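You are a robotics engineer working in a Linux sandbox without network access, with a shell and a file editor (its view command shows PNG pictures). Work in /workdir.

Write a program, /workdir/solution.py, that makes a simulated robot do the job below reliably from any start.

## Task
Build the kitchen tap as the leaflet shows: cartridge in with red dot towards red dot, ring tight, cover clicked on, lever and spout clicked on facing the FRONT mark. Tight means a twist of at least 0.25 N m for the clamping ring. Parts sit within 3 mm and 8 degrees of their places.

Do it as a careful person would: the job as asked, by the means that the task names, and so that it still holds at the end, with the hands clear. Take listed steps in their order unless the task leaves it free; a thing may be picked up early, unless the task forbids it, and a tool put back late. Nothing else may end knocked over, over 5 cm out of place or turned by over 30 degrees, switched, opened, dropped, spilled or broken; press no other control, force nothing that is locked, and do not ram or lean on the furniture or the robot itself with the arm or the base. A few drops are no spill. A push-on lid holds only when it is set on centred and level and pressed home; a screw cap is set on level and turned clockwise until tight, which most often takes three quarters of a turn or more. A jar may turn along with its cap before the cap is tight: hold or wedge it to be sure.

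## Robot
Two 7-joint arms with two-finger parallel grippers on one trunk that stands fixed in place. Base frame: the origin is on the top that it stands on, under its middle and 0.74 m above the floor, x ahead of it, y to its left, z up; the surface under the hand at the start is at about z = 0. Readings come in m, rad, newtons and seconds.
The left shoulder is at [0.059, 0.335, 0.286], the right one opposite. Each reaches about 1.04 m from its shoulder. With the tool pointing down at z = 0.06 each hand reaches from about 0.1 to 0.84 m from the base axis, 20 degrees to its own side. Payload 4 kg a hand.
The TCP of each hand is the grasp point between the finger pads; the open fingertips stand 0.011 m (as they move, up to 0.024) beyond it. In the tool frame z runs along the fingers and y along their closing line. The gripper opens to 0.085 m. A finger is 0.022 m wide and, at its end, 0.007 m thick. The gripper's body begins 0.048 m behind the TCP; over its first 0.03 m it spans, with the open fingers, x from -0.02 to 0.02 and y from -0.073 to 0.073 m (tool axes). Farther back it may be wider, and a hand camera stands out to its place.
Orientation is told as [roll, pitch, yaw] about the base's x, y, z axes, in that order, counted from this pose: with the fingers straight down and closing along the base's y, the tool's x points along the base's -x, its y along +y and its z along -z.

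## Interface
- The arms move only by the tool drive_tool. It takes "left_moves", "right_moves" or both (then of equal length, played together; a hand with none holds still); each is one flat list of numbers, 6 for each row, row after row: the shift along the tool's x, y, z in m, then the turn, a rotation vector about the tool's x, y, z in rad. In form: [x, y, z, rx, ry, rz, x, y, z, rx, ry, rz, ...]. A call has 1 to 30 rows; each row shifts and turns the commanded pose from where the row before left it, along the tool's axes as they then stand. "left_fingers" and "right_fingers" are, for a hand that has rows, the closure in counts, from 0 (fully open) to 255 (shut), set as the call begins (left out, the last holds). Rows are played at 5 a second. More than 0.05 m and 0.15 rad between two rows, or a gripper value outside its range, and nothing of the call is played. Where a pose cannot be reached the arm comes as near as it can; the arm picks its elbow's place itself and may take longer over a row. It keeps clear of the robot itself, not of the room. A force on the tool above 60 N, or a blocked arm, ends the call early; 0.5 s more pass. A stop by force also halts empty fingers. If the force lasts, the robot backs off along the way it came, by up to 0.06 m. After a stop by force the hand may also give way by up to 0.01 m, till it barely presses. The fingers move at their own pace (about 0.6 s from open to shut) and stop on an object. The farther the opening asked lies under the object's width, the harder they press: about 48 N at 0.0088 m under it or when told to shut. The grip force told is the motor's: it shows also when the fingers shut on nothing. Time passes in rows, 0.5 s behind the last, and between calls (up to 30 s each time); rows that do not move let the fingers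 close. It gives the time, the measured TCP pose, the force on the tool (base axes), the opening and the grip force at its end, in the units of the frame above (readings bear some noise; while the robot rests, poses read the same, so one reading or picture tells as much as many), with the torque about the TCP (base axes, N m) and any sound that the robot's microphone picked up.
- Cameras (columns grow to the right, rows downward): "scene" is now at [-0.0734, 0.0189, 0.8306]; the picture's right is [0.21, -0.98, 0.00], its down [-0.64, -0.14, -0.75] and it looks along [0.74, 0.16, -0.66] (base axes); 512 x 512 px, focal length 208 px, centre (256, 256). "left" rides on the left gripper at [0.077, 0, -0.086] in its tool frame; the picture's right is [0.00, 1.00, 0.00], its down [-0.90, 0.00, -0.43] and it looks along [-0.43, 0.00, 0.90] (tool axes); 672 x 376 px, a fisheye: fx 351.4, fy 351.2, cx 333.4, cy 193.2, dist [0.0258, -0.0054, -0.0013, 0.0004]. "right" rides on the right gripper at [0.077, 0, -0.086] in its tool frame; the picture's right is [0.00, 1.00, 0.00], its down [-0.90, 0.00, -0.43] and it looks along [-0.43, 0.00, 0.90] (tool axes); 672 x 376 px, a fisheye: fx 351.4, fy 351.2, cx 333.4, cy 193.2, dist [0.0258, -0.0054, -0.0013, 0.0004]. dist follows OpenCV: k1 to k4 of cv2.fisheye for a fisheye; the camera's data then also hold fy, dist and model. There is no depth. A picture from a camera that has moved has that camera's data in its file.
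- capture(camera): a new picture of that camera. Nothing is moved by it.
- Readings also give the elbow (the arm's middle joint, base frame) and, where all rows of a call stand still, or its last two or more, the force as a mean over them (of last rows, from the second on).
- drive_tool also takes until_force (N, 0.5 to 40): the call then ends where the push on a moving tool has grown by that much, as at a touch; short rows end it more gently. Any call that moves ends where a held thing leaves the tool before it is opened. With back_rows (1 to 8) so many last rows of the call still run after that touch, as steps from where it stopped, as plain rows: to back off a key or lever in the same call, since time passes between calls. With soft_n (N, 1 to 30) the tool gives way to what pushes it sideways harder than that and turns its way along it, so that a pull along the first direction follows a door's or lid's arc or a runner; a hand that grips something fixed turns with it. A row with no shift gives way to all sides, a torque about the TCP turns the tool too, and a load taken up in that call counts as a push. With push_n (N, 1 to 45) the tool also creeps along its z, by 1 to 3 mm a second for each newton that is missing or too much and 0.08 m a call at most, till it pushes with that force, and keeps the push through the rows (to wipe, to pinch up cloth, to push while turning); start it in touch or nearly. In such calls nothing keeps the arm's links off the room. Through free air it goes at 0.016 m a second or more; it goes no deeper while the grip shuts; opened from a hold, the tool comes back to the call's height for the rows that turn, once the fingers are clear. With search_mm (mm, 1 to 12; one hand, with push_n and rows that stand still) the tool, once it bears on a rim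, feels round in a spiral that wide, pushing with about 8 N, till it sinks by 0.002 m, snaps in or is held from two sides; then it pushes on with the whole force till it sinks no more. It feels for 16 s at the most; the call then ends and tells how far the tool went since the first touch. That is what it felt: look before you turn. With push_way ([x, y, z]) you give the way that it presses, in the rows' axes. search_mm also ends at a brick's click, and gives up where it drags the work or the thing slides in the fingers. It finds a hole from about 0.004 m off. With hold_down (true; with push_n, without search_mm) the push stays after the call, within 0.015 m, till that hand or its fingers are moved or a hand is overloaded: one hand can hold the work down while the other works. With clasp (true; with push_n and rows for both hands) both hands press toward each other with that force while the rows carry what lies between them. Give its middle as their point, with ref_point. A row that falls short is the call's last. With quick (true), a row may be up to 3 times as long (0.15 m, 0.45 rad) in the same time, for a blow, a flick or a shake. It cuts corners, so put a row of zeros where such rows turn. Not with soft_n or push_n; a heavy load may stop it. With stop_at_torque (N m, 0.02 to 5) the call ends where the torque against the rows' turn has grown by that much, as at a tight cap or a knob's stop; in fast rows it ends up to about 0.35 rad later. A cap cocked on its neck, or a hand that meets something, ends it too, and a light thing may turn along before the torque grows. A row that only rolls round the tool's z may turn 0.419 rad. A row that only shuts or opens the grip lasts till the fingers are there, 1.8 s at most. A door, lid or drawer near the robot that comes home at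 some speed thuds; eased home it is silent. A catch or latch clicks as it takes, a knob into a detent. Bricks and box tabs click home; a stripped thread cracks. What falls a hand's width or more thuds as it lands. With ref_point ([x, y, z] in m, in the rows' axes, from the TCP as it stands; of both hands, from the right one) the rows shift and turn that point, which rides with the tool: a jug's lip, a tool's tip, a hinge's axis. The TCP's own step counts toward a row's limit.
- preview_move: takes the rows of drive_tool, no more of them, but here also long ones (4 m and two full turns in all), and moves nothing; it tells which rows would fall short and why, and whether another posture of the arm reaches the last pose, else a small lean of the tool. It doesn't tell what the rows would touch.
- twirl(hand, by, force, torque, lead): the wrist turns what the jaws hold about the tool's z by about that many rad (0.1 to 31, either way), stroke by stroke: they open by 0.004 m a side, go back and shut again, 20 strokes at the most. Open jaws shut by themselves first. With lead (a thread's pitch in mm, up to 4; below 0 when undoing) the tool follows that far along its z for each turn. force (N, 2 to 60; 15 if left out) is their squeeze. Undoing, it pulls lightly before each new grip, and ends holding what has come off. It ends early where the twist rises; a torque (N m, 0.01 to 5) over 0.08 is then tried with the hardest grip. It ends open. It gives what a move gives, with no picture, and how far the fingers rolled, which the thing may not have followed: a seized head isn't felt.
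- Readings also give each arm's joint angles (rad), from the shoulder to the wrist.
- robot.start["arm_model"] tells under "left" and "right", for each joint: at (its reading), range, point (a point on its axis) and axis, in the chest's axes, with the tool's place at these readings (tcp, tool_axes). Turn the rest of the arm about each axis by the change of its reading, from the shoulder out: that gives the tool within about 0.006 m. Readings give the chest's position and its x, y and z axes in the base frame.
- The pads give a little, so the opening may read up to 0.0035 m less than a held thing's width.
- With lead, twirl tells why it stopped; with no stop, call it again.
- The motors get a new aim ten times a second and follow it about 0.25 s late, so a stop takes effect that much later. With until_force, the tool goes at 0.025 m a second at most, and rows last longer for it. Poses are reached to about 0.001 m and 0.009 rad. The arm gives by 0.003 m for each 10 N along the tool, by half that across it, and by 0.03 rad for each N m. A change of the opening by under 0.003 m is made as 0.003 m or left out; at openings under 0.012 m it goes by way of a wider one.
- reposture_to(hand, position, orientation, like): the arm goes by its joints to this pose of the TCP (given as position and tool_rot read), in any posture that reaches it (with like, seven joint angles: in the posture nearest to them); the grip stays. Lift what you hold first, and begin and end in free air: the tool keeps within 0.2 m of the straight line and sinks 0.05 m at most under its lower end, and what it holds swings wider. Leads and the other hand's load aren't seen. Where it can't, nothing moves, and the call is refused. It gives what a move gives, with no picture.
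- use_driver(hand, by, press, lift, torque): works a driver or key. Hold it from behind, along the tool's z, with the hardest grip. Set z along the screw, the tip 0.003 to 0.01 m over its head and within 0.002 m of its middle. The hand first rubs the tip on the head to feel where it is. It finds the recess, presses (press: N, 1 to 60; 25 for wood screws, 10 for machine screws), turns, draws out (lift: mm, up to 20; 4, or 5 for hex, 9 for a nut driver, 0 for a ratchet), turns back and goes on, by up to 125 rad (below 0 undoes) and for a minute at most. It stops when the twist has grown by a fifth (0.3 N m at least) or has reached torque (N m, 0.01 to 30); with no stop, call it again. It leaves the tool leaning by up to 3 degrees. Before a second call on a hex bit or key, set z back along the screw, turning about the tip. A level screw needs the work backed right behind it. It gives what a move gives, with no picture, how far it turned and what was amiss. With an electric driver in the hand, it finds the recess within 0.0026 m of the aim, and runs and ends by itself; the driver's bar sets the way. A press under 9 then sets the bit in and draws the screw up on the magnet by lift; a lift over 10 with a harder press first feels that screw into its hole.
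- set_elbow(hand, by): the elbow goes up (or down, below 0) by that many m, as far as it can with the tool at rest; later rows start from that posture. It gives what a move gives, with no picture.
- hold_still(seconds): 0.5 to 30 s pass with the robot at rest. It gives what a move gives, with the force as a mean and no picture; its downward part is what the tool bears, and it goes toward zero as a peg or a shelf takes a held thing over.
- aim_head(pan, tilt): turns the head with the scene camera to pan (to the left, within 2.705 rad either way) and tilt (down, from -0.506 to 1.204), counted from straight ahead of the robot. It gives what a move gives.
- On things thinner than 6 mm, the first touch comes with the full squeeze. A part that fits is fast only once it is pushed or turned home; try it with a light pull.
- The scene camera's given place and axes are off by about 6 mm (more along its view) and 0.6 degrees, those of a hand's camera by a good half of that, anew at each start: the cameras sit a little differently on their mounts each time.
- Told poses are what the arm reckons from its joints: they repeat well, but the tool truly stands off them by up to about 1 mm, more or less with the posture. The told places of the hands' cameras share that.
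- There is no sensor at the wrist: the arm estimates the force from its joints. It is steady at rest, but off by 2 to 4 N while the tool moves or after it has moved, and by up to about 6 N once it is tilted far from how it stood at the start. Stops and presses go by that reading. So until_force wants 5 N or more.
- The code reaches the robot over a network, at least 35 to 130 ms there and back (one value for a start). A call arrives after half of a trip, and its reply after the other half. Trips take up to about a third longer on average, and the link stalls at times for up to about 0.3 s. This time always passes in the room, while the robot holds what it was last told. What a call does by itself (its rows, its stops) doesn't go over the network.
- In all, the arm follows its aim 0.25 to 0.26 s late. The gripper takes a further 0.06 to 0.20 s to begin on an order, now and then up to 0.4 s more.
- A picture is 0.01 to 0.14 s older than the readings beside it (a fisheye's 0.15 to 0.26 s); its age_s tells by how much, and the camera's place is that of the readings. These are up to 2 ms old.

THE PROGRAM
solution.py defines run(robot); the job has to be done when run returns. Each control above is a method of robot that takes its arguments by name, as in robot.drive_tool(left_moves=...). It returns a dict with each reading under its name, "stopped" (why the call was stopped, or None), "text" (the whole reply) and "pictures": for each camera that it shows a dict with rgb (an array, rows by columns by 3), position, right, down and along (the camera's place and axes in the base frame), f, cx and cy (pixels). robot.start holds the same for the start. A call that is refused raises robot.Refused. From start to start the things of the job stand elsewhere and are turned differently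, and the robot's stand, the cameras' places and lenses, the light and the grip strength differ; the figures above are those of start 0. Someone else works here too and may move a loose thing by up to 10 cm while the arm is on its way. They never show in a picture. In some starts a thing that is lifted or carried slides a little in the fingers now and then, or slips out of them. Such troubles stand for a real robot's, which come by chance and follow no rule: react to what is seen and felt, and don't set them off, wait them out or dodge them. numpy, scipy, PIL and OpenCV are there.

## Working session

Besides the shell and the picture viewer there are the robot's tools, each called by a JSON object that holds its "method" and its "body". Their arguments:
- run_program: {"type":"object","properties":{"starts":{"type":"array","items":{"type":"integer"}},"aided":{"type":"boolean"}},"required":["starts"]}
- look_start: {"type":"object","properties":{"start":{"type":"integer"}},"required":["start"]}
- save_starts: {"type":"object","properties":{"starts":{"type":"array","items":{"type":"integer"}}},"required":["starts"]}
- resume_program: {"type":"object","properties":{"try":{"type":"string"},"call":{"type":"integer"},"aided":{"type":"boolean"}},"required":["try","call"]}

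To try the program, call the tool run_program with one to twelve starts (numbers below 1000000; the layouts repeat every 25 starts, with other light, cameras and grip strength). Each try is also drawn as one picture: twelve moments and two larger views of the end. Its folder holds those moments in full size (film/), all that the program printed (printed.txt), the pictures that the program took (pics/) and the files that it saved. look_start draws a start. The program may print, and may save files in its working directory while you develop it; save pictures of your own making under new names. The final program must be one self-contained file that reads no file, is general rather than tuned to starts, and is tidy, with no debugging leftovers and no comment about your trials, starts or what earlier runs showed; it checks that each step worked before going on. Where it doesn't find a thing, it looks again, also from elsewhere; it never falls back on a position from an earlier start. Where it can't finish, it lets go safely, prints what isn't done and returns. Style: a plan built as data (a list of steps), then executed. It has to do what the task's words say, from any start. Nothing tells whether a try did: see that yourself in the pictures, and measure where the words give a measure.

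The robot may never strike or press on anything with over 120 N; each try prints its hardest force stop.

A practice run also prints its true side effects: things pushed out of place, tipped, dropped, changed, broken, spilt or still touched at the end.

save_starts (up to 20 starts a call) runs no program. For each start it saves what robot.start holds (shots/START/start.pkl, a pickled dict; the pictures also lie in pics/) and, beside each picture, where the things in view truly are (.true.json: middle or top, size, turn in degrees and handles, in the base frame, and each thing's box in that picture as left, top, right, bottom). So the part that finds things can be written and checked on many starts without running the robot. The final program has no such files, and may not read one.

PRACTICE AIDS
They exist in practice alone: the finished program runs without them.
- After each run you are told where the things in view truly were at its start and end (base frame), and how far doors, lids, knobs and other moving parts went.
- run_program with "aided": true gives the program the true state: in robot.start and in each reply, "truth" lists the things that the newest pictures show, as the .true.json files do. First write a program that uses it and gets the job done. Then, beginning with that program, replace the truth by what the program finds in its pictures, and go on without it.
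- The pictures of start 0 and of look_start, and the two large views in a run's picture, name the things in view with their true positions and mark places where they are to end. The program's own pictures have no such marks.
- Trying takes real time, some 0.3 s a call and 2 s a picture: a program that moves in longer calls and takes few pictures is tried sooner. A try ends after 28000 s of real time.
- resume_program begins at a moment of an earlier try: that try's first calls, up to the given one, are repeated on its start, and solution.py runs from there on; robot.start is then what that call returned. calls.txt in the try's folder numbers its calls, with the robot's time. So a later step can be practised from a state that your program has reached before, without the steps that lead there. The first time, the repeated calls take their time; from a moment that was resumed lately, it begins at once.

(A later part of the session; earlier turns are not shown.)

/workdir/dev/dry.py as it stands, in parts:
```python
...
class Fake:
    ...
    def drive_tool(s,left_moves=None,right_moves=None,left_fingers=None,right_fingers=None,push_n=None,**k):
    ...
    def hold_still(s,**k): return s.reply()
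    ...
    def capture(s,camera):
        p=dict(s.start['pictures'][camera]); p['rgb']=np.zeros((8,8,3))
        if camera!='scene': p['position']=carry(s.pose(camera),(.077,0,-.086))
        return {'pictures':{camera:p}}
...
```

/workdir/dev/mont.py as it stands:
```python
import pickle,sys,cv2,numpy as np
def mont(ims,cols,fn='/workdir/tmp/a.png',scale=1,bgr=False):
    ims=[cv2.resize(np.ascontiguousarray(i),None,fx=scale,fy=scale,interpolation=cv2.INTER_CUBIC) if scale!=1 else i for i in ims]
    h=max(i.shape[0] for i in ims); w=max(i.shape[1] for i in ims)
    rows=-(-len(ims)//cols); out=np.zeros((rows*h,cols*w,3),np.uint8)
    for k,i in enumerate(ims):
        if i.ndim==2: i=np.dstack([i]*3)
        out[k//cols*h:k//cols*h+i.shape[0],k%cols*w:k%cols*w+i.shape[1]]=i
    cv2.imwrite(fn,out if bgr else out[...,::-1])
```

```bash
cd /workdir && cat dev/build.sh dev/pm.py dev/mkresume.py dev/replay.py dev/log.py dev/ed.py; cat dev/src/30_vision.py
```

```text
#!/bin/bash
# build.sh [extra dev files...] -> /workdir/solution.py
cd /workdir/dev; cat src/*.py "$@" > /workdir/solution.py; python -c "import ast;ast.parse(open('/workdir/solution.py').read())"
# pm.py RUN n n n ... -> tmp/a.png montage of the program's pictures
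import sys,glob,cv2,json; sys.path.insert(0,'/workdir/dev')
from mont import mont
d=glob.glob(f'/workdir/runs/{sys.argv[1]}*')[0]; ims=[]
for n in sys.argv[2:]:
    f=glob.glob(f'{d}/pics/{int(n):03d}_*.png')[0]; im=cv2.imread(f); p=json.load(open(f[:-4]+'.json'))
    cv2.putText(im,f"{f.split('/')[-1][:-4]} {p['position']}",(5,18),0,.55,(0,255,255),2); ims.append(im)
mont(ims,3,bgr=True)
# mkresume.py run call first_step [extra.py]: builds solution.py that carries on from a logged state
exec(open('/workdir/dev/lib.py').read())
import base64,os
r,call,k=sys.argv[1],int(sys.argv[2]),int(sys.argv[3])
V=[d for d in pickle.load(open(run_dir(r)+'/views.pkl','rb')) if d['call']<=call]
A=pickle.load(open(run_dir(r)+'/views.pkl','rb'))
cams={d['side']:(d['mount'].tolist(),d['balance'].tolist()) for d in A}
nxt=[d for d in A if d['call']>call][:1] or V[-1:]
places={**{k:v.tolist() for k,v in V[-1]['places'].items()}}
am=pickle.load(open('/workdir/shots/0/start.pkl','rb'))['arm_model']
st=dict(cams=cams,places=places,side=V[-1]['side'],am=json.loads(json.dumps(am,default=lambda a:np.asarray(a).tolist())),k=k)
open('/workdir/dev/_resume.py','w').write(f'''
_S={st!r}
def _stock(self):
    T={{t.name:t for t in PARTS+[slab,leaflet]+BOARDS}}
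    self.bench.places={{T[k]:np.array(v) for k,v in _S['places'].items()}}
    for p in PARTS[:_S['k']]: self.bench.fitted.append(p); self.bench.places[p]=self.bench.seat(p)
    for h in self.hands:
        h.camera.mount=np.array(_S['cams'][h.side][0]); h.camera.balance=np.float32(_S['cams'][h.side][1]); h.camera.calibrated=True
        if h.side==_S['side']: self.hand=h
Fitter.take_stock=_stock
del PLAN[:_S['k']]
del PLAN[{int(os.environ.get("STEPS",5))}:]
_run2=run
class _R:
    def __init__(s,robot):
        s.robot=robot; r=robot.hold_still(seconds=.5)
        s.start=dict(r,arm_model=_S['am'],pictures={{c:robot.capture(camera=c)['pictures'][c] for c in('left','right')}})
    def __getattr__(s,n): return getattr(s.robot,n)
def run(robot): _run2(_R(robot))
''')
os.system('/workdir/dev/build.sh log.py _resume.py '+' '.join(sys.argv[4:]))
# offline helpers for clean runs (pics + json only)
exec(open('/workdir/dev/lib.py').read())
_r=np.array([0,1.,0]); _d=unit(np.array([-.9,0,-.43])); _a=np.cross(_r,_d)
LENS=frame(np.array([.077,0,-.086]),np.c_[_r,_d,_a])
def pic(run,n,side):
    f=f'{run_dir(run)}/pics/{n:03d}_{side}'
    p=json.load(open(f+'.json')); p['rgb']=cv2.imread(f+'.png')[...,::-1].copy(); return p
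def mkview(run,n,side,cam,gap=FULL_GAP):
    v=View(pic(run,n,side),cam,[]); v.blinds=[gripper(gap).at(v.told@inverse(LENS))]; return v
def numbers(run,side): return sorted(int(f.split('/')[-1].split('_')[0]) for f in glob.glob(f'{run_dir(run)}/pics/*_{side}.png'))


# ---- dev logging
import pickle, time, traceback
_LOG=[]; _F=[None]; _T0=time.process_time(); _AID=[False]; _TRUE={}
_NAMES={'cartridge':'tap cartridge','clamping ring':'clamping ring','cover':'tap cover','lever':'tap lever','spout':'tap spout','slab':'tap slab'}
def _t(): return f"[{_F[0].link.readings['t']:.0f}s c{_F[0].link.calls}]"
def _p(P): return f"({P[0,3]*1e3:.1f},{P[1,3]*1e3:.1f},{P[2,3]*1e3:.1f}) y{heading(P)/DEG:.1f} t{tilt(P)/DEG:.1f}"
def _w(P): v=twist(P); return '['+' '.join(f'{x:.1f}' for x in np.r_[v[:3]/MM,v[3:]/DEG])+']'
def _note(*a): _LOG.append(('text',' '.join(map(str,(_t(),*a)))))
def _wrap(cls,name,after=None,before=None):
    f=getattr(cls,name)
    def g(self,*a,**k):
        s=before(self,*a,**k) if before else None
        r=f(self,*a,**k)
        if after: after(self,r,s,*a,**k)
        return r
    setattr(cls,name,g)
Link.calls=0
def _call(self,r,s,control,**k):
    self.calls+=1
    if r['stopped'] or 'heard' in r['text']: _note('  !',control,str(r['stopped'])[:110],[l for l in r['text'].splitlines() if 'heard' in l])
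_wrap(Link,'call',_call)
def _picture(self,camera):
    r=self.robot.capture(camera=camera); self.calls+=1
    for x in r.get('truth') or []: _TRUE[x['name']]=x
    return r['pictures'][camera]
Link.picture=_picture
def _look(self,v,s):
    h=self.hand
    _LOG.append(('view',dict(call=self.link.calls,side=h.side,pic=v.picture,tool=h.pose,gap=h.gap,mount=h.camera.mount.copy(),balance=h.camera.balance.copy(),
        load=h.load and (h.load.part.name,h.load.hold.copy()),places={t.name:self.bench.body(t).pose for t in self.bench.places},truth=dict(_TRUE),by=traceback.extract_stack()[-4].name+'/'+traceback.extract_stack()[-3].name)))
_wrap(Lookout,'look',_look)
_wrap(Bench,'candidates',lambda self,r,s,thing,views,*a,**k:_note('cand',thing.name,*a[3:],f'{time.process_time()-s:.1f}s',*[f'{sp:.2f} {_p(b.pose)}' for sp,b in r[:2]]),lambda *a,**k:time.process_time())
_wrap(Lookout,'learn_camera',lambda self,r,s:_note('camera',self.hand.side,_w(self.hand.camera.mount),'slab',_p(self.bench.places[slab])))
_wrap(Fitter,'shove',None,lambda self,part:print(_t(),'shove',part.name,_p(self.bench.places[part])))
_wrap(Fitter,'take',lambda self,r,s,hand,part,holds:r and _note('took',part.name,self.hand.side,f'gap {self.hand.gap*1e3:.1f} lean {tilt(self.hand.pose@TOOL_DOWN)/DEG:.0f} hover-fit',_w(inverse(s)@self.bench.places[part]),len(holds),'holds'),lambda self,hand,part,holds:self.bench.places[part])
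def _hold(self,r,s,view):
    h=self.hand; _note('hold',_w(h.load.hold@inverse(s)),f'support {self.bench.sight([view],h.load.part).edge_support(h.held):.2f}')
_wrap(Fitter,'check_hold',_hold,lambda self,view:self.hand.load.hold)
_wrap(Fitter,'aim',lambda self,r,s,**k:_note('  seat',_w(inverse(s)@self.bench.seat(self.hand.load.part)),f'h {self.held_height()*1e3:.1f}'),lambda self,**k:self.bench.seat(self.hand.load.part))
_wrap(Fitter,'remeasure_hold',lambda self,r,s,view:_note('remeasured',_w(self.hand.load.hold@inverse(s)),f'own support {self.bench.sight([view],self.hand.load.part).edge_support(self.hand.held):.2f}'),lambda self,view:self.hand.load.hold)
_wrap(Lookout,'side_view',lambda self,r,s:_note('side view',r is not None))
def _bear(self,r,s,force,seconds=1,**k):
    f=_F[0]; off=_w(inverse(f.bench.seat(self.load.part)@turn(Z,self.load.swivel))@self.held.pose) if self.load else f'tips {(self.pose[2,3]-finger_reach(self.gap))*1e3:.1f}'
    _note('  bear',force,*k,self.reading('ft_force'),off)
_wrap(Hand,'bear_down',_bear)
_wrap(Fitter,'insert',lambda self,r,s,part:_note('entered',part.name,_w(inverse(self.bench.seat(part)@turn(Z,self.hand.load.swivel))@self.hand.held.pose),f'swivel {self.hand.load.swivel/DEG:.0f}',self.hand.reading('ft_force')))
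_wrap(Lookout,'examine',lambda self,r,s,part,guess:r and apart(self.bench.seat(part),self.bench.places[part])[0]<.05 and _note('seen',part.name,_w(inverse(self.bench.seat(part))@self.bench.places[part])))
_wrap(Fitter,'turn_over',None,lambda self,part:print(_t(),'turn over',part.name,_p(self.bench.places[part])))
_wrap(Fitter,'recover',None,lambda self,s:s and (print(_t()),_note('SETBACK',s)))
_wrap(Hand,'roll_to',lambda self,r,s,a:_note('  roll',s.round(2),'->',self.joints.round(2)),lambda self,a:self.joints)
_wrap(Fitter,'__init__',lambda self,r,s,robot:_F.__setitem__(0,self))
_run=run
def run(robot):
    try: _run(robot)
    finally:
        print(_t(),f'cpu {time.process_time()-_T0:.0f}s')
        open('log.txt','w').write('\n'.join(x for k,x in _LOG if k=='text')+'\n')
        pickle.dump([x for k,x in _LOG if k=='view'],open('views.pkl','wb'))
_call0=Link.call
def _call1(self,control,**k):
    try: return _call0(self,control,**k)
    except Unreachable as e:
        _note('  refused',str(e)[:200],np.round(k.get('position',[]),3),np.round(k.get('like',[]),2),'from',np.round(self.readings.get(f"{k.get('hand')}_joint angles",[]),2)); raise
Link.call=_call1
_wrap(Hand,'reach',lambda self,r,s,options,ob:r is None and _note('  reach failed',self.side,len(options),'options',traceback.extract_stack()[-3].name))
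_wrap(Hand,'reposture',lambda self,r,s,pose,joints:(np.abs(self.joints-joints).max()>.3 or np.abs(s-joints).max()>2.8) and _note('  repostured',s.round(2),'->',joints.round(2),'got',self.joints.round(2)),lambda self,pose,joints:self.joints)
def sub(name,old,new):
    import glob
    p=glob.glob(f'/workdir/dev/src/{name}*.py')[0] if not name.endswith('.py') else '/workdir/dev/'+name
    s=open(p).read(); assert s.count(old)==1,(name,s.count(old),old[:60]); open(p,'w').write(s.replace(old,new))
def block(name,first,nxt,new):
    import glob
    p=glob.glob(f'/workdir/dev/src/{name}*.py')[0]; s=open(p).read(); assert s.count(first)==1,(first,s.count(first))
    a=s.index(first); b=s.index(nxt,a+1) if nxt else len(s); open(p,'w').write(s[:a]+new+s[b:])


# ---------------------------------------------------------------------------- pictures

REACHES = (7, 5, 3, 2, 1.5)     # pixels: how far a fit looks for edges, round by round


def ramp(values, low, high):
    return np.clip((values - low) / (high - low), 0, 1)


def geometric_mean(weighted):
    values, weights = np.transpose(weighted)
    return np.exp(np.average(np.log(values), weights=weights))


def sample(image, pixels):
    """An image's values at an array of pixel positions."""
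    maps = pixels.reshape(len(pixels), -1, 2).astype(np.float32)
    values = cv2.remap(image, maps, None, cv2.INTER_LINEAR, borderMode=cv2.BORDER_REPLICATE)
    return values.reshape(*pixels.shape[:-1], *image.shape[2:])


def likeness(colour, rgb):
    """How much white-balanced pixels look like a named colour, from 0 to 1."""
    red, green, blue = np.moveaxis(np.log(rgb + 6), -1, 0)
    warm, ruddy = red - blue, red - green
    if colour == "blue":
        return ramp(-warm, 0.25, 0.6)
    if colour == "red":
        return ramp(ruddy, 0.4, 0.75) * ramp(green - blue, 0.45, 0.25)
    if colour == "brass":
        return ramp(green - blue, 0.35, 0.6)
    if colour == "teak":
        return ramp(ruddy, 0.13, 0.19) * ramp(green - blue, 0.45, 0.33)
    if colour == "label":
        return ramp(green, 4.5, 4.9) * ramp(ruddy, 0.2, 0.1)
    neutral = ramp(np.hypot(warm, ruddy), 0.32, 0.18)
    return neutral * ramp(green, 5.1, 4.8) if colour == "dark" else neutral


@dataclass
class Camera:
    """What has been learnt about a camera: its true seat on the mount and its colour cast."""
    mount: np.ndarray = field(default_factory=lambda: np.eye(4))
    balance: np.ndarray = field(default_factory=lambda: np.ones(3, np.float32))
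    calibrated: bool = False


class View:
    """One picture, with the camera's place and the robot's parts that block its sight."""

    def __init__(self, picture, camera, blinds):
        self.picture, self.camera, self.blinds = picture, camera, blinds
        left, _, right = np.linalg.svd(np.array([picture[k] for k in ("right", "down", "along")]).T)
        self.told = frame(picture["position"], left @ right)
        self.focal = np.array([picture["f"], picture.get("fy", picture["f"])])
        self.middle = np.array([picture["cx"], picture["cy"]])
        self.lens = picture.get("dist")
        self.image = cv2.GaussianBlur(np.asarray(picture["rgb"], np.float32), (0, 0), 0.6)
        self.size = np.array(self.image.shape[1::-1])

    @property
    def pose(self):
        return self.told @ self.camera.mount

    @property
    def eye(self):
        return self.pose[:3, 3]

    def bulge(self, angle):
        return np.polyval([*self.lens[::-1], 1], angle ** 2)

    def project(self, points):
        local = carry(inverse(self.pose), points)
        if self.lens is None:
            scale = 1 / np.maximum(local[..., 2], 1e-6)
        else:
            out = np.hypot(local[..., 0], local[..., 1]) + 1e-12
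            angle = np.arctan2(out, local[..., 2])
            scale = angle * self.bulge(angle) / out
        return local[..., :2] * scale[..., None] * self.focal + self.middle

    def on_level(self, pixels, height):
        """Where the rays of fisheye pixels meet a level plane."""
        flat = (pixels - self.middle) / self.focal
        angle = out = np.linalg.norm(flat, axis=-1, keepdims=True)
        for _ in range(4):
            angle = out / self.bulge(angle)
        rays = np.c_[unit(flat) * np.sin(angle), np.cos(angle)] @ self.pose[:3, :3].T
        return self.eye + rays * (height - self.eye[2]) / rays[:, 2:]

    def colours(self, points):
        return sample(self.image, self.project(points)) * self.camera.balance

    def sees(self, points, bodies=()):
        pixels = self.project(points)
        seen = ((pixels > 4) & (pixels < self.size - 5)).all(-1)
        for body in (*bodies, *self.blinds):
            seen[seen] = ~body.hides(points[seen], self.eye)
        return seen

    def pixel_size(self, point):
        return np.linalg.norm(point - self.eye) / self.focal[0]

    def trace(self, lines, reach):
        """Finds the picture's edge beside each outline point.

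        Gives the pixels' direction across the outline, how far off the edge lies, and how
        clear it is from 0 to 1.
        """
        pixels = self.project(lines[:, :3])
        along = unit(self.project(lines[:, :3] + 1e-4 * lines[:, 3:]) - pixels)
        across = along[:, ::-1] * (1, -1)
        steps = np.arange(-reach - 1, reach + 1.1, 0.5)
        strip = (pixels[:, None, None] + across[:, None, None] * steps[:, None, None]
                 + along[:, None, None] * np.array([[-1.5], [0], [1.5]]))
        strip = sample(self.image, strip) * self.camera.balance
        profile = strip.mean(2)
        slope = np.linalg.norm(profile[:, 2:] - profile[:, :-2], axis=-1)
        askew = np.linalg.norm(strip[:, 2:-2, 2] - strip[:, 2:-2, 0], axis=-1) / 3
        before, here, after = slope[:, :-2], slope[:, 1:-1], slope[:, 2:]
        clear = (here >= before) * (here > after) * here ** 2 / (here ** 2 + 4 * askew ** 2 + 16)
        merit = clear * here ** 0.3 * np.exp(-(steps[2:-2] / reach) ** 2)
        best = np.arange(len(lines)), merit.argmax(1)
        finer = (after - before)[best] / np.maximum((2 * here - before - after)[best], 1e-3) / 4
        return across, steps[2:-2][best[1]] + np.clip(finer, -0.25, 0.25), clear[best]


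def level_grid(centre, count, cell, height):
    steps = np.arange(-count, count + 1) * cell
    return grid(centre[0] + steps, centre[1] + steps, [height]).reshape(len(steps), -1, 3)


class Sight:
    """Pictures of one place, the known bodies that stand in them, and which of those bear print."""

    def __init__(self, views, known=(), printed=()):
        self.views, self.known, self.printed = views, known, printed
        self.known_outlines = {}

    def shows(self, view, points, body=None):
        """Which points a view sees past the known bodies and past the body that they lie on."""
        seen = view.sees(points, [body] if body else [])
        seen[seen] = view.sees(points[seen] + 3 * MM * unit(view.eye - points[seen]), self.known)
        return seen

    def shows_plainly(self, view, points):
        """Which points a view sees, and not against print that could be mistaken for things."""
        return self.shows(view, points) & view.sees(points + unit(points - view.eye), self.printed)

    def outline(self, view, body, spacing=3):
        lines = body.outline(view.eye, spacing * view.pixel_size(body.middle))
        return lines[self.shows(view, lines[:, :3], body)]

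    def off_known(self, view, points):
        """By how many pixels points miss the outlines of the known bodies."""
        if view not in self.known_outlines:
            drawing = np.ones(view.size[::-1], np.uint8)
            for body in self.known:
                pixels = view.project(self.outline(view, body, 2)[:, :3])
                columns, rows = np.rint(pixels).astype(int).T
                drawing[rows, columns] = 0
            self.known_outlines[view] = cv2.distanceTransform(drawing, cv2.DIST_C, 3)
        return sample(self.known_outlines[view], view.project(points))

    def fit(self, body, give, pivot=None, reaches=REACHES):
        """Moves a body until its outline lies on the pictures' edges.

        give says how readily it shifts along and turns about the axes of the pivot's frame.
        """
        pivot = shift(body.middle) if pivot is None else pivot
        give = np.multiply(give, [MM] * 3 + [DEG] * 3)
        nudges = 1e-5 * np.vstack([0 * X, pivot[:3, :3].T])[:, None]
        moved, placed = np.zeros(6), body
        for reach in reaches:
            slopes, offsets, weights = [], [], []
            for view in self.views:
                lines = self.outline(view, placed)
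                if len(lines) < 5:
                    continue
                across, offset, clear = view.trace(lines, reach)
                pixels = view.project(lines[:, :3] + nudges)
                pull = ((pixels[1:] - pixels[0]) * across).sum(-1).T / 1e-5
                arm = carry(inverse(pivot), lines[:, :3]) - moved[:3]
                slopes.append(np.c_[pull, np.cross(arm, pull)] * give)
                offsets.append(offset)
                weights.append(clear)
            if not slopes:
                break
            slope, offset, weight = np.vstack(slopes), np.hstack(offsets), np.hstack(weights)
            step = np.zeros(6)
            for scale in (1.0, 0.5, 0.35, 0.3, 0.3):
                misfit = (offset - slope @ step) / (scale * reach)
                trusted = slope.T * weight / reach / (1 + misfit ** 2)
                step = np.linalg.solve(trusted @ slope + np.eye(6), trusted @ offset - moved / give)
            step *= give
            moved = twist(frame(moved[:3] + step[:3], turn(step[3:]) @ turn(moved[3:])))
            placed = body.at(pivot @ untwist(moved) @ inverse(pivot) @ body.pose)
        return placed

    def edge_support(self, body):
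        """How well the pictures' edges, in every direction, bear a body out; from 0 to 1."""
        groups = [(0.1, 0.1)]
        for view in self.views:
            lines = self.outline(view, body)
            if len(lines):
                lines = lines[self.off_known(view, lines[:, :3]) > 1.5]
            if len(lines):
                across, offset, clear = view.trace(lines, 2)
                directions = np.rint(bearing(across.T) / np.pi * 4) % 4
                for direction in range(4):
                    marks = (clear * np.exp(-(offset / 1.1) ** 2))[directions == direction]
                    groups.append(((marks.sum() + 0.5) / (len(marks) + 5), len(marks) ** 0.5))
        return geometric_mean(groups)

    def support(self, body):
        """The edges' support, lessened for each of the body's colours that does not show."""
        shades = {}
        for view in self.views:
            for colour, points in body.patches(6 * view.pixel_size(body.middle)):
                points = points[self.shows(view, points, body)]
                if len(points):
                    shades.setdefault(colour, []).extend(likeness(colour, view.colours(points)))
        shown = [(0.3 + 0.7 * ramp(np.mean(marks), 0.1, 0.5), min(len(marks), 30))
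                 for marks in shades.values()]
        return self.edge_support(body) * geometric_mean([(1, 10), *shown])

    def best_fit(self, bodies, give, pivot=None):
        return max((self.fit(body, give, pivot) for body in bodies), key=self.support)


class Field:
    """Level slices through pictures of a square of the table, to sweep shapes across."""

    DIRECTIONS = 8
    SLICE = 4 * MM

    def __init__(self, sight, centre, half, cell):
        self.sight, self.centre, self.cell = sight, centre, cell
        self.count = int(half / cell)
        self.slices, self.charts = {}, {}

    def slice(self, level):
        """For each view: its colours on a level, their gradients' moments and where it sees."""
        if level not in self.slices:
            points = level_grid(self.centre, self.count, self.cell, level * self.SLICE)
            self.slices[level] = []
            for view in self.sight.views:
                rgb = view.colours(points)
                dx, dy = np.gradient(cv2.GaussianBlur(rgb, (0, 0), 0.6), axis=(0, 1))
                moments = cv2.GaussianBlur(np.dstack([(dx * dx).sum(-1), 2 * (dx * dy).sum(-1),
                                                      (dy * dy).sum(-1)]), (0, 0), 0.9)
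                coarse = points[::4, ::4]
                seen = np.float32(self.sight.shows_plainly(view, coarse.reshape(-1, 3)))
                seen = cv2.erode(cv2.resize(seen.reshape(coarse.shape[:2]), rgb.shape[:2]), None)
                seen *= ramp(self.sight.off_known(view, points), 1.5, 3)
                self.slices[level].append((rgb, moments, seen))
        return self.slices[level]

    def chart(self, level, feature):
        """How strongly a colour, or an edge of a numbered direction, shows on a level."""
        def respond(rgb, moments):
            if isinstance(feature, str):
                return 0.6 * likeness(feature, rgb)
            angle = feature * np.pi / self.DIRECTIONS
            cos, sin = np.cos(angle), np.sin(angle)
            across = np.maximum(moments @ np.float32([sin * sin, -cos * sin, cos * cos]), 0)
            along = np.maximum(moments @ np.float32([cos * cos, cos * sin, sin * sin]), 0)
            return cv2.GaussianBlur(across / (across + 5 * along + 60), (0, 0), 0.6)

        if (level, feature) not in self.charts:
            shown = sum(respond(rgb, moments) * seen for rgb, moments, seen in self.slice(level))
            seen = sum(seen for _, _, seen in self.slice(level))
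            self.charts[level, feature] = np.float32(shown / (seen + 0.5))
        return self.charts[level, feature]

    def score(self, points, features):
        """The mean response at the points, for every shift of them across the field."""
        size = 2 * self.count + 1
        total = np.zeros((size, size), np.float32)
        cells = np.rint(points / (self.cell, self.cell, self.SLICE)).astype(int).tolist()
        for (i, j, level), feature in zip(cells, features):
            total[max(0, -i):size - max(0, i), max(0, -j):size - max(0, j)] += self.chart(
                level, feature)[max(0, i):size - max(0, -i), max(0, j):size - max(0, -j)]
        return total / len(points)

    def marks(self, body):
        """What shows of a body from above: its level edges, by direction, and its colours."""
        sky = np.array([0.3, 0.2, 10])
        lines = body.outline(sky, self.cell)
        lines = lines[~body.hides(lines[:, :3], sky) & (np.abs(lines[:, 5]) < 0.5)]
        lines = lines[::len(lines) // 70 + 1]
        directions = np.rint(bearing(lines[:, 3:].T) / np.pi * 2) % 2
        shades = [(colour, point) for colour, points in body.patches(self.cell)
                  for point in points[~body.hides(points, sky)]]
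        edges = [lines[directions == each] for each in set(directions)]
        return edges, shades[::len(shades) // 35 + 1]

    def sweep(self, shape, rest, floors, is_round, keep):
        """The likeliest places, with their scores, of a shape that lies in one way on a floor."""
        skin = shape.at(rest).skin(0.004)
        middle = (skin.min(0) + skin.max(0)) / 2
        body = shape.at(shift(-middle[:2], -skin[:, 2].min()) @ rest)
        radius = np.linalg.norm(skin[:, :2] - middle[:2], axis=1).max()
        edges, shades = self.marks(body)
        peaks = []
        yaws = [0] if is_round else spread(0, 2 * np.pi, 2.2 * self.cell / radius)
        for floor, yaw in itertools.product(floors, yaws):
            pose = shift(0, 0, floor) @ turn(Z, yaw)
            groups = [([point for _, point in shades], [colour for colour, _ in shades])]
            for lines in edges:
                bins = np.rint((bearing(lines[:, 3:].T) + yaw) / np.pi * self.DIRECTIONS)
                groups.append((lines[:, :3], (bins.astype(int) % self.DIRECTIONS).tolist()))
            weights = np.sqrt([len(features) for _, features in groups])
            shares = (weights / weights.sum()).tolist()
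            total = sum(share * np.log(self.score(carry(pose, points), features) + 0.03)
                        for share, (points, features) in zip(shares, groups))
            for _ in range(keep):
                _, best, _, (j, i) = cv2.minMaxLoc(total)
                cv2.circle(total, (j, i), int(radius / 2 / self.cell), -9, -1)
                place = self.centre[:2] + (np.array([i, j]) - self.count) * self.cell
                peaks.append((best, shift(place, 0) @ pose))
        found = []
        for best, pose in sorted(peaks, key=lambda peak: -peak[0]):
            if all(distance > radius / 2 or angle > 1
                   for distance, angle in (apart(pose, other) for _, other in found)):
                found.append((best, pose))
            if len(found) == keep:
                break
        return [(best, shape.at(pose @ body.pose)) for best, pose in found]


def balance_colours(views, stone):
    """Takes a camera's colour cast from the slab's grey stone."""
    camera = views[0].camera
    top = grid(spread(-0.09, 0.09, 0.004), spread(-0.05, 0.06, 0.004), [SLAB_TOP])
    points = carry(stone.pose, top)
    colours = np.vstack([view.colours(points)[view.sees(points, [stone])] for view in views])
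    if len(colours):
        grey = np.median(colours, axis=0) / camera.balance
        camera.balance = np.float32(grey.mean() / grey * STONE_TINT)


def calibrate(views, stone):
    """Finds a hand camera's true seat from the slab's speckles. Tells whether the views agreed."""
    camera, sift = views[0].camera, cv2.SIFT_create(contrastThreshold=0.02)
    cell, count = 0.5 * MM, 260
    points = level_grid(stone.pose[:3, 3], count, cell, SLAB_TOP)
    on_top = (np.abs(carry(stone.back, points)[..., :2]) < (0.098, 0.068)).all(-1)
    marks = []
    for view in views:
        grey = np.uint8(np.minimum(view.colours(points).mean(-1), 255))
        keys, looks = sift.detectAndCompute(grey, np.uint8(on_top))
        if len(keys) < 20:
            continue
        cells = np.array([key.pt[::-1] for key in keys]) - 0.25
        places = points[0, 0] + np.c_[cells * cell, np.zeros(len(cells))]
        seen = view.sees(places + 2 * MM * Z, [stone])
        if seen.sum() >= 20:
            marks.append((view, places[seen], looks[seen]))
    pairs = []
    for (one, here, one_looks), (other, there, other_looks) in itertools.combinations(marks, 2):
        matches = [(best.queryIdx, best.trainIdx)
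                   for best, second in cv2.BFMatcher().knnMatch(one_looks, other_looks, k=2)
                   if best.distance < 0.75 * second.distance
                   and np.linalg.norm(here[best.queryIdx] - there[best.trainIdx]) < 0.015]
        if len(matches) >= 8:
            first, second = np.transpose(matches)
            pairs.append((one, one.project(here[first]), other, other.project(there[second])))
    if len(pairs) < len(views):
        return False
    doubt = np.r_[[4 * MM] * 3, [0.5 * DEG] * 3, MM]

    def misfit(errors):
        camera.mount = untwist(errors[:6] * doubt[:6])
        height = SLAB_TOP + errors[6] * doubt[6]
        gaps = [(one.on_level(here, height) - other.on_level(there, height))[:, :2].ravel()
                / np.sqrt(len(here) / 20 + 1) for one, here, other, there in pairs]
        return np.r_[np.hstack(gaps) / (0.5 * MM), errors / 2]

    errors = least_squares(misfit, np.zeros(7), loss="soft_l1").x
    errors = least_squares(misfit, errors, loss="cauchy").x
    agreed = np.median(np.abs(misfit(errors))) < 0.5
    if not agreed:
        camera.mount = np.eye(4)
    return agreed
```

```bash
cd /workdir && sed -n 360,400p runs/047_start430/calls.txt | cut -c1-200; ls runs/047_start430/pics | grep png | tr '\n' ' '; cat runs/047_start430/pics/346_left.json; cat dev/lib.py
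```

```text
360 700.4 s hold_still
361 701.2 s drive_tool
362 702.3 s drive_tool
363 703.6 s hold_still
364 703.6 s capture
365 705.0 s drive_tool
366 706.3 s reposture_to
367 709.0 s reposture_to
368 711.6 s reposture_to
369 712.9 s hold_still
370 712.9 s capture
371 718.2 s reposture_to
372 722.0 s reposture_to
373 723.3 s hold_still
374 723.3 s capture
375 727.3 s reposture_to
376 731.8 s reposture_to
377 743.1 s hold_still
378 743.9 s drive_tool
379 744.9 s hold_still
380 745.9 s drive_tool
381 746.9 s hold_still
382 747.7 s drive_tool
383 748.7 s hold_still
384 749.5 s drive_tool
385 751.3 s drive_tool
386 752.5 s hold_still
387 752.6 s capture
388 758.5 s reposture_to
389 761.3 s reposture_to
390 762.5 s hold_still
391 762.6 s capture
392 767.0 s reposture_to
393 769.7 s reposture_to
394 781.6 s hold_still
395 782.6 s drive_tool
396 783.6 s hold_still
397 784.4 s drive_tool
398 785.4 s hold_still
399 786.2 s drive_tool
400 787.3 s hold_still
000_left.png 000_right.png 000_scene.png 013_scene.png 019_left.png 023_left.png 026_left.png 030_left.png 034_left.png 037_left.png 042_left.png 046_left.png 050_left.png 056_right.png 060_right.png 063_right.png 067_right.png 070_right.png 074_right.png 079_right.png 083_right.png 086_right.png 091_right.png 094_right.png 099_right.png 112_right.png 118_right.png 129_right.png 146_right.png 158_right.png 161_right.png 165_right.png 168_right.png 173_right.png 185_right.png 192_right.png 203_right.png 217_right.png 301_right.png 304_right.png 309_right.png 312_right.png 316_right.png 329_right.png 337_right.png 348_right.png 362_right.png 374_right.png 378_right.png 382_left.png 387_left.png 394_left.png 406_left.png 412_left.png 417_right.png 430_left.png 435_right.png 452_left.png 455_left.png 459_right.png 474_left.png 478_right.png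 495_left.png 498_left.png 503_right.png 516_left.png 521_right.png 538_left.png 541_left.png 544_right.png 556_left.png 571_left.png 579_left.png 597_left.png 602_left.png 609_left.png 621_left.png 631_left.png 634_left.png 637_left.png 641_left.png 644_left.png 647_left.png 650_left.png 654_left.png 657_left.png 660_left.png 663_left.png 667_left.png 672_left.png 684_left.png 688_left.png 699_left.png 712_left.png 727_left.png 730_left.png 733_left.png 737_left.png 742_left.png 754_left.png 766_left.png 769_right.png 781_left.png 794_left.png 801_left.png 805_left.png 809_left.png 821_left.png 833_left.png 836_left.png import sys,glob,pickle,json,time; sys.path.insert(0,'/workdir/dev')
for _f in sorted(glob.glob('/workdir/dev/src/*.py')): exec(compile(open(_f).read(),_f,'exec'))
from mont import mont
np.set_printoptions(precision=2,suppress=True,linewidth=170)
def overlay(view,bodies,centre=None,half=60,scale=4,others=True,spacing=3):
    im=np.asarray(view.picture['rgb'])
    if centre is None: x0=y0=0; crop=im
    else:
        u=view.project(np.asarray(centre,float)); x0=int(np.clip(u[0]-half,0,im.shape[1]-2*half)); y0=int(np.clip(u[1]-half,0,im.shape[0]-2*half)); crop=im[y0:y0+2*half,x0:x0+2*half]
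    out=cv2.resize(np.ascontiguousarray(crop),None,fx=scale,fy=scale,interpolation=cv2.INTER_CUBIC)
    for k,b in enumerate(bodies):
        L=Sight([view],[o for o in bodies if o is not b] if others else []).outline(view,b,spacing)
        for p in view.project(L[:,:3]):
            cv2.circle(out,(int(((p[0]-x0+.5)*scale-.5)*16),int(((p[1]-y0+.5)*scale-.5)*16)),int(16*max(.6,scale/4)),[(0,255,0),(255,0,255),(0,255,255),(255,0,0)][k%4],-1,cv2.LINE_AA,4)
    return out
def tpose(t,name):
    x=t[name]; c=np.array(x['centre']); a=x['yaw']*DEG; P=shift(c)@turn(Z,a)
    off={'tap slab':(0,0,-.047),'tap cartridge':(0,0,-.0335),'clamping ring':(0,0,-.007),'tap cover':(0,0,-.009),'tap lever':(0,.0385,-.0115),'tap spout':(0,.062,-.072)}.get(name)
    if off is None: off=(0,0,-c[2])
    if name in('tap spout','tap lever'): P=P@turn(X,x['tilt']*DEG)
    return P@shift(off)
def pstr(P): 
    return f"({P[0,3]*1e3:.1f},{P[1,3]*1e3:.1f},{P[2,3]*1e3:.1f}) yaw {heading(P)/DEG:.1f} tilt {tilt(P)/DEG:.1f}"
def layout(n): return {x['name']:x for x in json.load(open(f'/workdir/shots/{n%25}/pics/000_scene.true.json'))['things']}
def load17(n,h):
    S=pickle.load(open(f'/workdir/runs/017_start{n}/shots.pkl','rb')); m,b,P=pickle.load(open('/workdir/tmp/cal17.pkl','rb'))[n,h]
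    cam=Camera(m,b,True); V={}
    for s in S:
        if s['cam']==h: V.setdefault(s['tag'],[]).append(View(s['pic'],cam,[gripper(s['gap']).at(s['tool'])]))
    return V,P
NAMES={'cartridge':'tap cartridge','clamping ring':'clamping ring','cover':'tap cover','lever':'tap lever','spout':'tap spout','slab':'tap slab'}
THING={t.name:t for t in PARTS+[slab,leaflet]+BOARDS}
def run_dir(r): return sorted(glob.glob(f'/workdir/runs/{r}*'))[0]
def views_of(r):
    out=pickle.load(open(run_dir(r)+'/views.pkl','rb'))
    for d in out: d['view']=View(d['pic'],Camera(d['mount'],d['balance'],True),[gripper(d['gap']).at(d['tool'])])
    return out
def bench_of(d):
    b=Bench(); b.places={THING[k]:v for k,v in d['places'].items()}; return b
def w6(P): v=twist(P); return '['+' '.join(f'{x:5.1f}' for x in np.r_[v[:3]/MM,v[3:]/DEG])+']'
def tagged(r):
    out={}; tag='stock'
    for d in pickle.load(open(run_dir(r)+'/views.pkl','rb')):
        if 'tag' in d: tag=d['tag']; continue
        d['view']=View(d['pic'],Camera(d['mount'],d['balance'],True),[gripper(d['gap']).at(d['tool'])]); out.setdefault(tag,[]).append(d)
    return out
def scored(sight,view,body,centre=None,half=110,scale=3):
    centre=body.middle if centre is None else centre
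    im=np.asarray(view.picture['rgb']); u=view.project(np.asarray(centre,float)); x0=int(np.clip(u[0]-half,0,im.shape[1]-2*half)); y0=int(np.clip(u[1]-half,0,im.shape[0]-2*half))
    out=cv2.resize(np.ascontiguousarray(im[y0:y0+2*half,x0:x0+2*half]),None,fx=scale,fy=scale,interpolation=cv2.INTER_CUBIC)
    L=sight.outline(view,body)
    if len(L):
        _,o,c=view.trace(L,2); s=c*np.exp(-(o/1.1)**2)
        for p,v in zip(view.project(L[:,:3]),s): cv2.circle(out,(int(((p[0]-x0+.5)*scale-.5)*16),int(((p[1]-y0+.5)*scale-.5)*16)),20,(0,255,0) if v>.35 else (0,0,255),-1,cv2.LINE_AA,4)
    return outcat: runs/047_start430/pics/346_left.json: No such file or directory
```

```bash
cd /workdir && python - <<'E'
import glob
caps=[l.split() for l in open('runs/047_start430/calls.txt') if 'capture' in l]
pics=sorted(f.split('/')[-1] for f in glob.glob('runs/047_start430/pics/*.png'))[3:]
print(len(caps),len(pics))
for c,p in zip(caps,pics):
    if 280<int(c[0])<700: print(c[0],c[1],p,end=' | ')
E
head -3 runs/047_start430/calls.txt; sed -n 320,350p runs/047_start430/calls.txt | tr '\n' ';'
```

```text
107 107
290 578.2 329_right.png | 298 589.4 337_right.png | 309 601.0 348_right.png | 322 615.5 362_right.png | 334 636.1 374_right.png | 337 644.2 378_right.png | 341 662.6 382_left.png | 346 673.4 387_left.png | 352 691.2 394_left.png | 364 703.6 406_left.png | 370 712.9 412_left.png | 374 723.3 417_right.png | 387 752.6 430_left.png | 391 762.6 435_right.png | 407 810.5 452_left.png | 410 813.3 455_left.png | 414 823.7 459_right.png | 428 855.0 474_left.png | 432 863.7 478_right.png | 448 913.7 495_left.png | 451 916.3 498_left.png | 456 927.1 503_right.png | 469 955.6 516_left.png | 473 966.2 521_right.png | 489 1014.7 538_left.png | 492 1017.2 541_left.png | 495 1024.8 544_right.png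 | 507 1051.0 556_left.png | 521 1081.4 571_left.png | 529 1093.8 579_left.png | 547 1124.0 597_left.png | 552 1134.9 602_left.png | 558 1152.5 609_left.png | 570 1165.4 621_left.png | 580 1181.0 631_left.png | 583 1188.5 634_left.png | 586 1195.9 637_left.png | 589 1212.5 641_left.png | 592 1222.4 644_left.png | 595 1262.3 647_left.png | 598 1271.5 650_left.png | 601 1281.3 654_left.png | 604 1288.9 657_left.png | 607 1296.5 660_left.png | 610 1325.9 663_left.png | 614 1337.4 667_left.png | 618 1349.4 672_left.png | 630 1362.3 684_left.png | 634 1368.9 688_left.png | 645 1380.1 699_left.png | 658 1394.5 712_left.png | 672 1420.6 727_left.png | 675 1428.7 730_left.png | 678 1445.3 733_left.png | 682 1458.4 737_left.png | 687 1473.8 742_left.png | 699 1486.8 754_left.png | 1 2.1 s drive_tool
2 3.5 s drive_tool
3 9.2 s reposture_to
320 614.2 s drive_tool;321 615.5 s hold_still;322 615.5 s capture;323 617.3 s drive_tool;324 618.5 s drive_tool;325 619.6 s drive_tool;326 620.8 s reposture_to;327 622.6 s drive_tool;328 624.6 s drive_tool;329 627.1 s drive_tool;330 628.3 s drive_tool;331 633.6 s reposture_to;332 634.8 s drive_tool;333 636.0 s hold_still;334 636.1 s capture;335 642.9 s reposture_to;336 644.2 s hold_still;337 644.2 s capture;338 655.8 s reposture_to;339 661.3 s reposture_to;340 662.5 s hold_still;341 662.6 s capture;342 664.1 s reposture_to;343 670.8 s reposture_to;344 672.1 s reposture_to;345 673.4 s hold_still;346 673.4 s capture;347 681.9 s drive_tool;348 683.4 s reposture_to;349 688.2 s reposture_to;350 689.9 s reposture_to;
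```

```bash
cd /workdir && python dev/pm.py 047_start430 387 394 406 412 417 609 621 631 684
```

```text
(no output)
```

View /workdir/tmp/a.png

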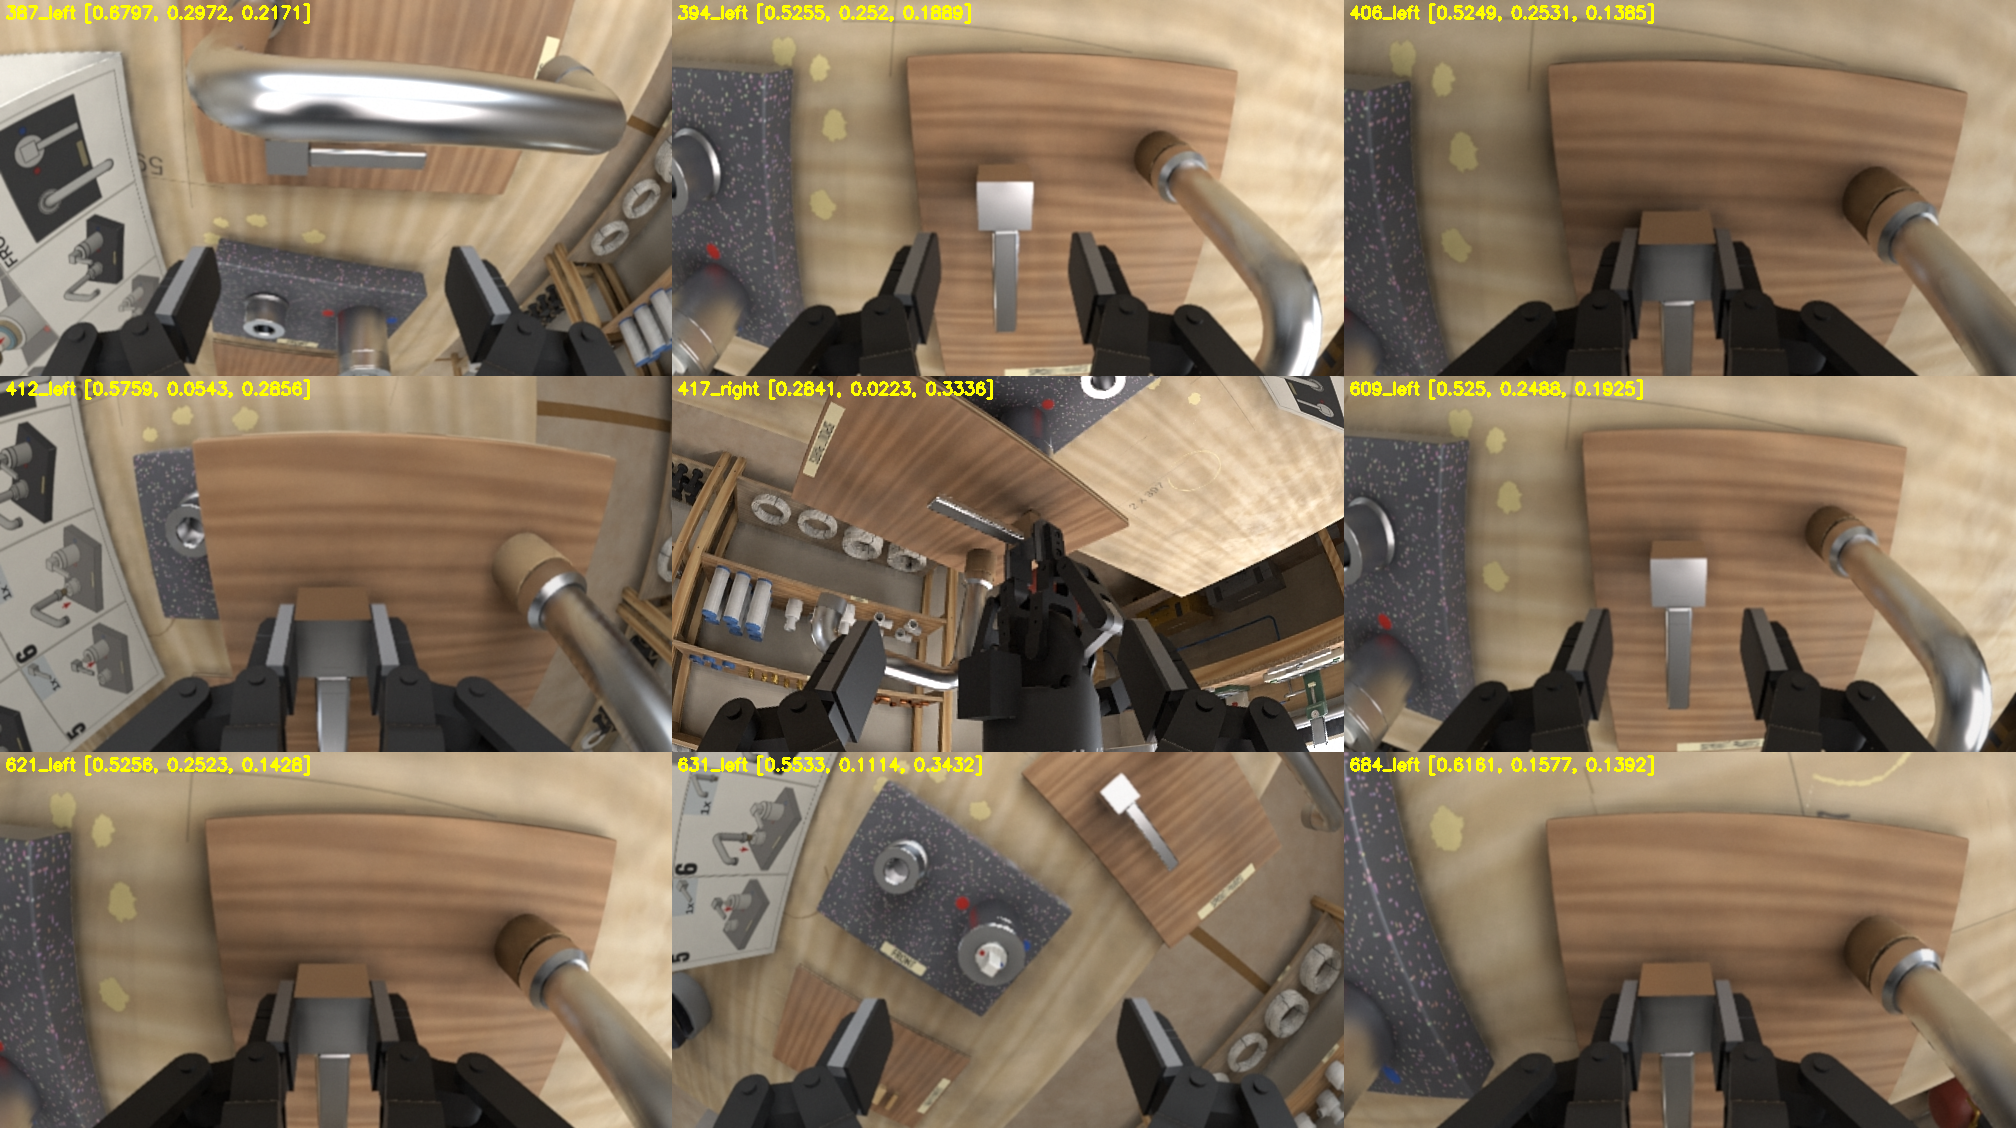

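```bash
cd /workdir
cat > dev/e11.py <<'E'
import numpy as np
def show(tag, r):
    print(tag, 't',r['t'], np.round(np.array(r['left_position'])*1e3,1), np.round(np.degrees(r['left_tool_rot']),2), 'F', r['left_ft_force'], 'T', r['left_ft_torque'], r['stopped'], r['left_finger_gap'])
def truth(robot):
    r=robot.capture(camera='left')
    for x in r.get('truth') or []:
        if 'lever' in x['name'] or 'spout' in x['name']: print('   ',x['name'],x['centre'],x['yaw'],x.get('tilt'))
def run(robot):
    show('start',robot.hold_still(seconds=1)); truth(robot)
    r=robot.drive_tool(left_moves=[0,0,-0.015,0,0,0]*4); show('lift',r)
    show('rest',robot.hold_still(seconds=1)); truth(robot)
    r=robot.drive_tool(left_moves=[0,0,0.005,0,0,0]*12); show('down',r)
    show('rest',robot.hold_still(seconds=1)); truth(robot)
    for k in range(8):
        r=robot.drive_tool(left_moves=[0,0,-0.003,0,0,0]); show(f'up{k}',robot.hold_still(seconds=0.7))
    truth(robot)
E
cp dev/e11.py solution.py
```

```text
(no output)
```

{"method": "resume_program", "body": {"try": "047_start430", "call": 364, "aided": true}}

```text
start 430: the program ran to its end; ended at 729 s after 25 calls; force stops 0; side effects: mixtap lever is still touched; picture: runs/048_start430/film.png
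truly, at the start (base frame, m): tap slab middle [0.469, 0.031, 0.047], turned -50.0 degrees; tap cartridge middle [0.285, -0.221, 0.052], turned 42.0 degrees; clamping ring middle [0.347, -0.165, 0.016], turned 42.0 degrees; tap cover middle [0.269, -0.126, 0.018], turned -14.0 degrees; tap lever middle [0.617, 0.186, 0.029], turned 52.0 degrees; tap spout middle [0.682, 0.25, 0.08], turned 52.0 degrees; tap leaflet middle [0.314, 0.246, 0.133], turned 46.0 degrees; spout parts board middle [0.658, 0.212, 0.018], turned 52.0 degrees; valve parts board middle [0.279, -0.152, 0.009], turned 42.0 degrees
truly, at the end (base frame, m): tap slab middle [0.469, 0.031, 0.047], turned -50.0 degrees; tap cartridge middle [0.518, 0.004, 0.087], turned -50.0 degrees; tap cover middle [0.518, 0.004, 0.095], turned -64.0 degrees; tap lever middle [0.618, 0.186, 0.052], turned 53.0 degrees; tap spout middle [0.68, 0.251, 0.08], turned 53.0 degrees; spout parts board middle [0.657, 0.212, 0.018], turned 53.0 degrees; tap leaflet middle [0.314, 0.246, 0.133], turned 46.0 degrees
start t 705.2 [585.9 210.   50.2] [  1.2    1.66 -37.01] F [1.3, -2.2, 2.2] T [0.31, 0.29, -0.06] None 0.0261
    tap lever [0.618, 0.187, 0.029] 53.0 1
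    tap spout [0.682, 0.251, 0.08] 52.0 3
    spout parts board [0.658, 0.212, 0.018] 52.0 0
lift t 706.6 [585.8 207.8 109.6] [  0.57   2.01 -37.07] F [0.6, -2.9, -5.5] T [0.23, 0.54, 0.19] None 0.0261
rest t 708.2 [586.  208.3 109.8] [  1.2    1.6  -37.01] F [-0.5, -2.4, -5.1] T [0.19, 0.52, -0.03] None 0.0261
    tap lever [0.618, 0.185, 0.088] 53.0 1
    tap spout [0.686, 0.25, 0.13] 53.0 8
    spout parts board [0.657, 0.211, 0.07] 53.0 5
down t 711.2 [585.7 209.6  52.3] [  1.6    0.97 -37.13] F [-1.7, -2.3, 1.0] T [0.08, -0.02, -0.19] None 0.0261
rest t 712.8 [585.6 209.9  52.2] [  1.49   1.03 -37.07] F [-0.7, -3.3, 0.9] T [0.04, -0.03, -0.22] None 0.0261
    tap lever [0.618, 0.186, 0.031] 53.0 1
    tap spout [0.681, 0.251, 0.08] 53.0 3
    spout parts board [0.658, 0.212, 0.018] 53.0 0
up0 t 714.9 [585.6 210.2  54.6] [  1.6    1.09 -37.01] F [-0.8, -0.2, -0.1] T [0.06, 0.08, -0.09] None 0.0261
up1 t 716.9 [585.5 209.6  57.3] [  1.72   1.2  -37.01] F [-1.3, 2.2, -0.6] T [0.24, -0.05, -0.3] None 0.0261
up2 t 718.9 [585.4 209.3  60.9] [  1.6    1.09 -37.01] F [-0.7, -0.3, -1.7] T [-0.02, 0.08, -0.12] None 0.0261
up3 t 720.9 [585.3 209.4  63.6] [  1.6    1.09 -37.01] F [-1.5, -0.9, -1.4] T [0.24, -0.04, -0.09] None 0.0261
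up4 t 722.9 [585.4 209.5  66.2] [  1.6    1.09 -37.01] F [-0.9, -1.8, -0.8] T [0.36, 0.1, -0.07] None 0.0261
up5 t 725.1 [585.9 209.7  68.1] [  1.32   1.49 -37.01] F [-0.9, -1.0, -0.6] T [0.13, -0.06, -0.13] None 0.0261
up6 t 727.1 [586.  209.8  71. ] [  1.32   1.49 -37.01] F [-0.9, -1.6, -1.7] T [0.36, 0.09, -0.06] None 0.0261
up7 t 729.2 [585.9 209.6  73.7] [  1.32   1.49 -37.01] F [-0.4, -2.3, -2.4] T [0.2, 0.11, -0.04] None 0.0261
    tap lever [0.618, 0.186, 0.052] 53.0 1
    tap spout [0.68, 0.251, 0.08] 53.0 3
    spout parts board [0.657, 0.212, 0.018] 53.0 0
```

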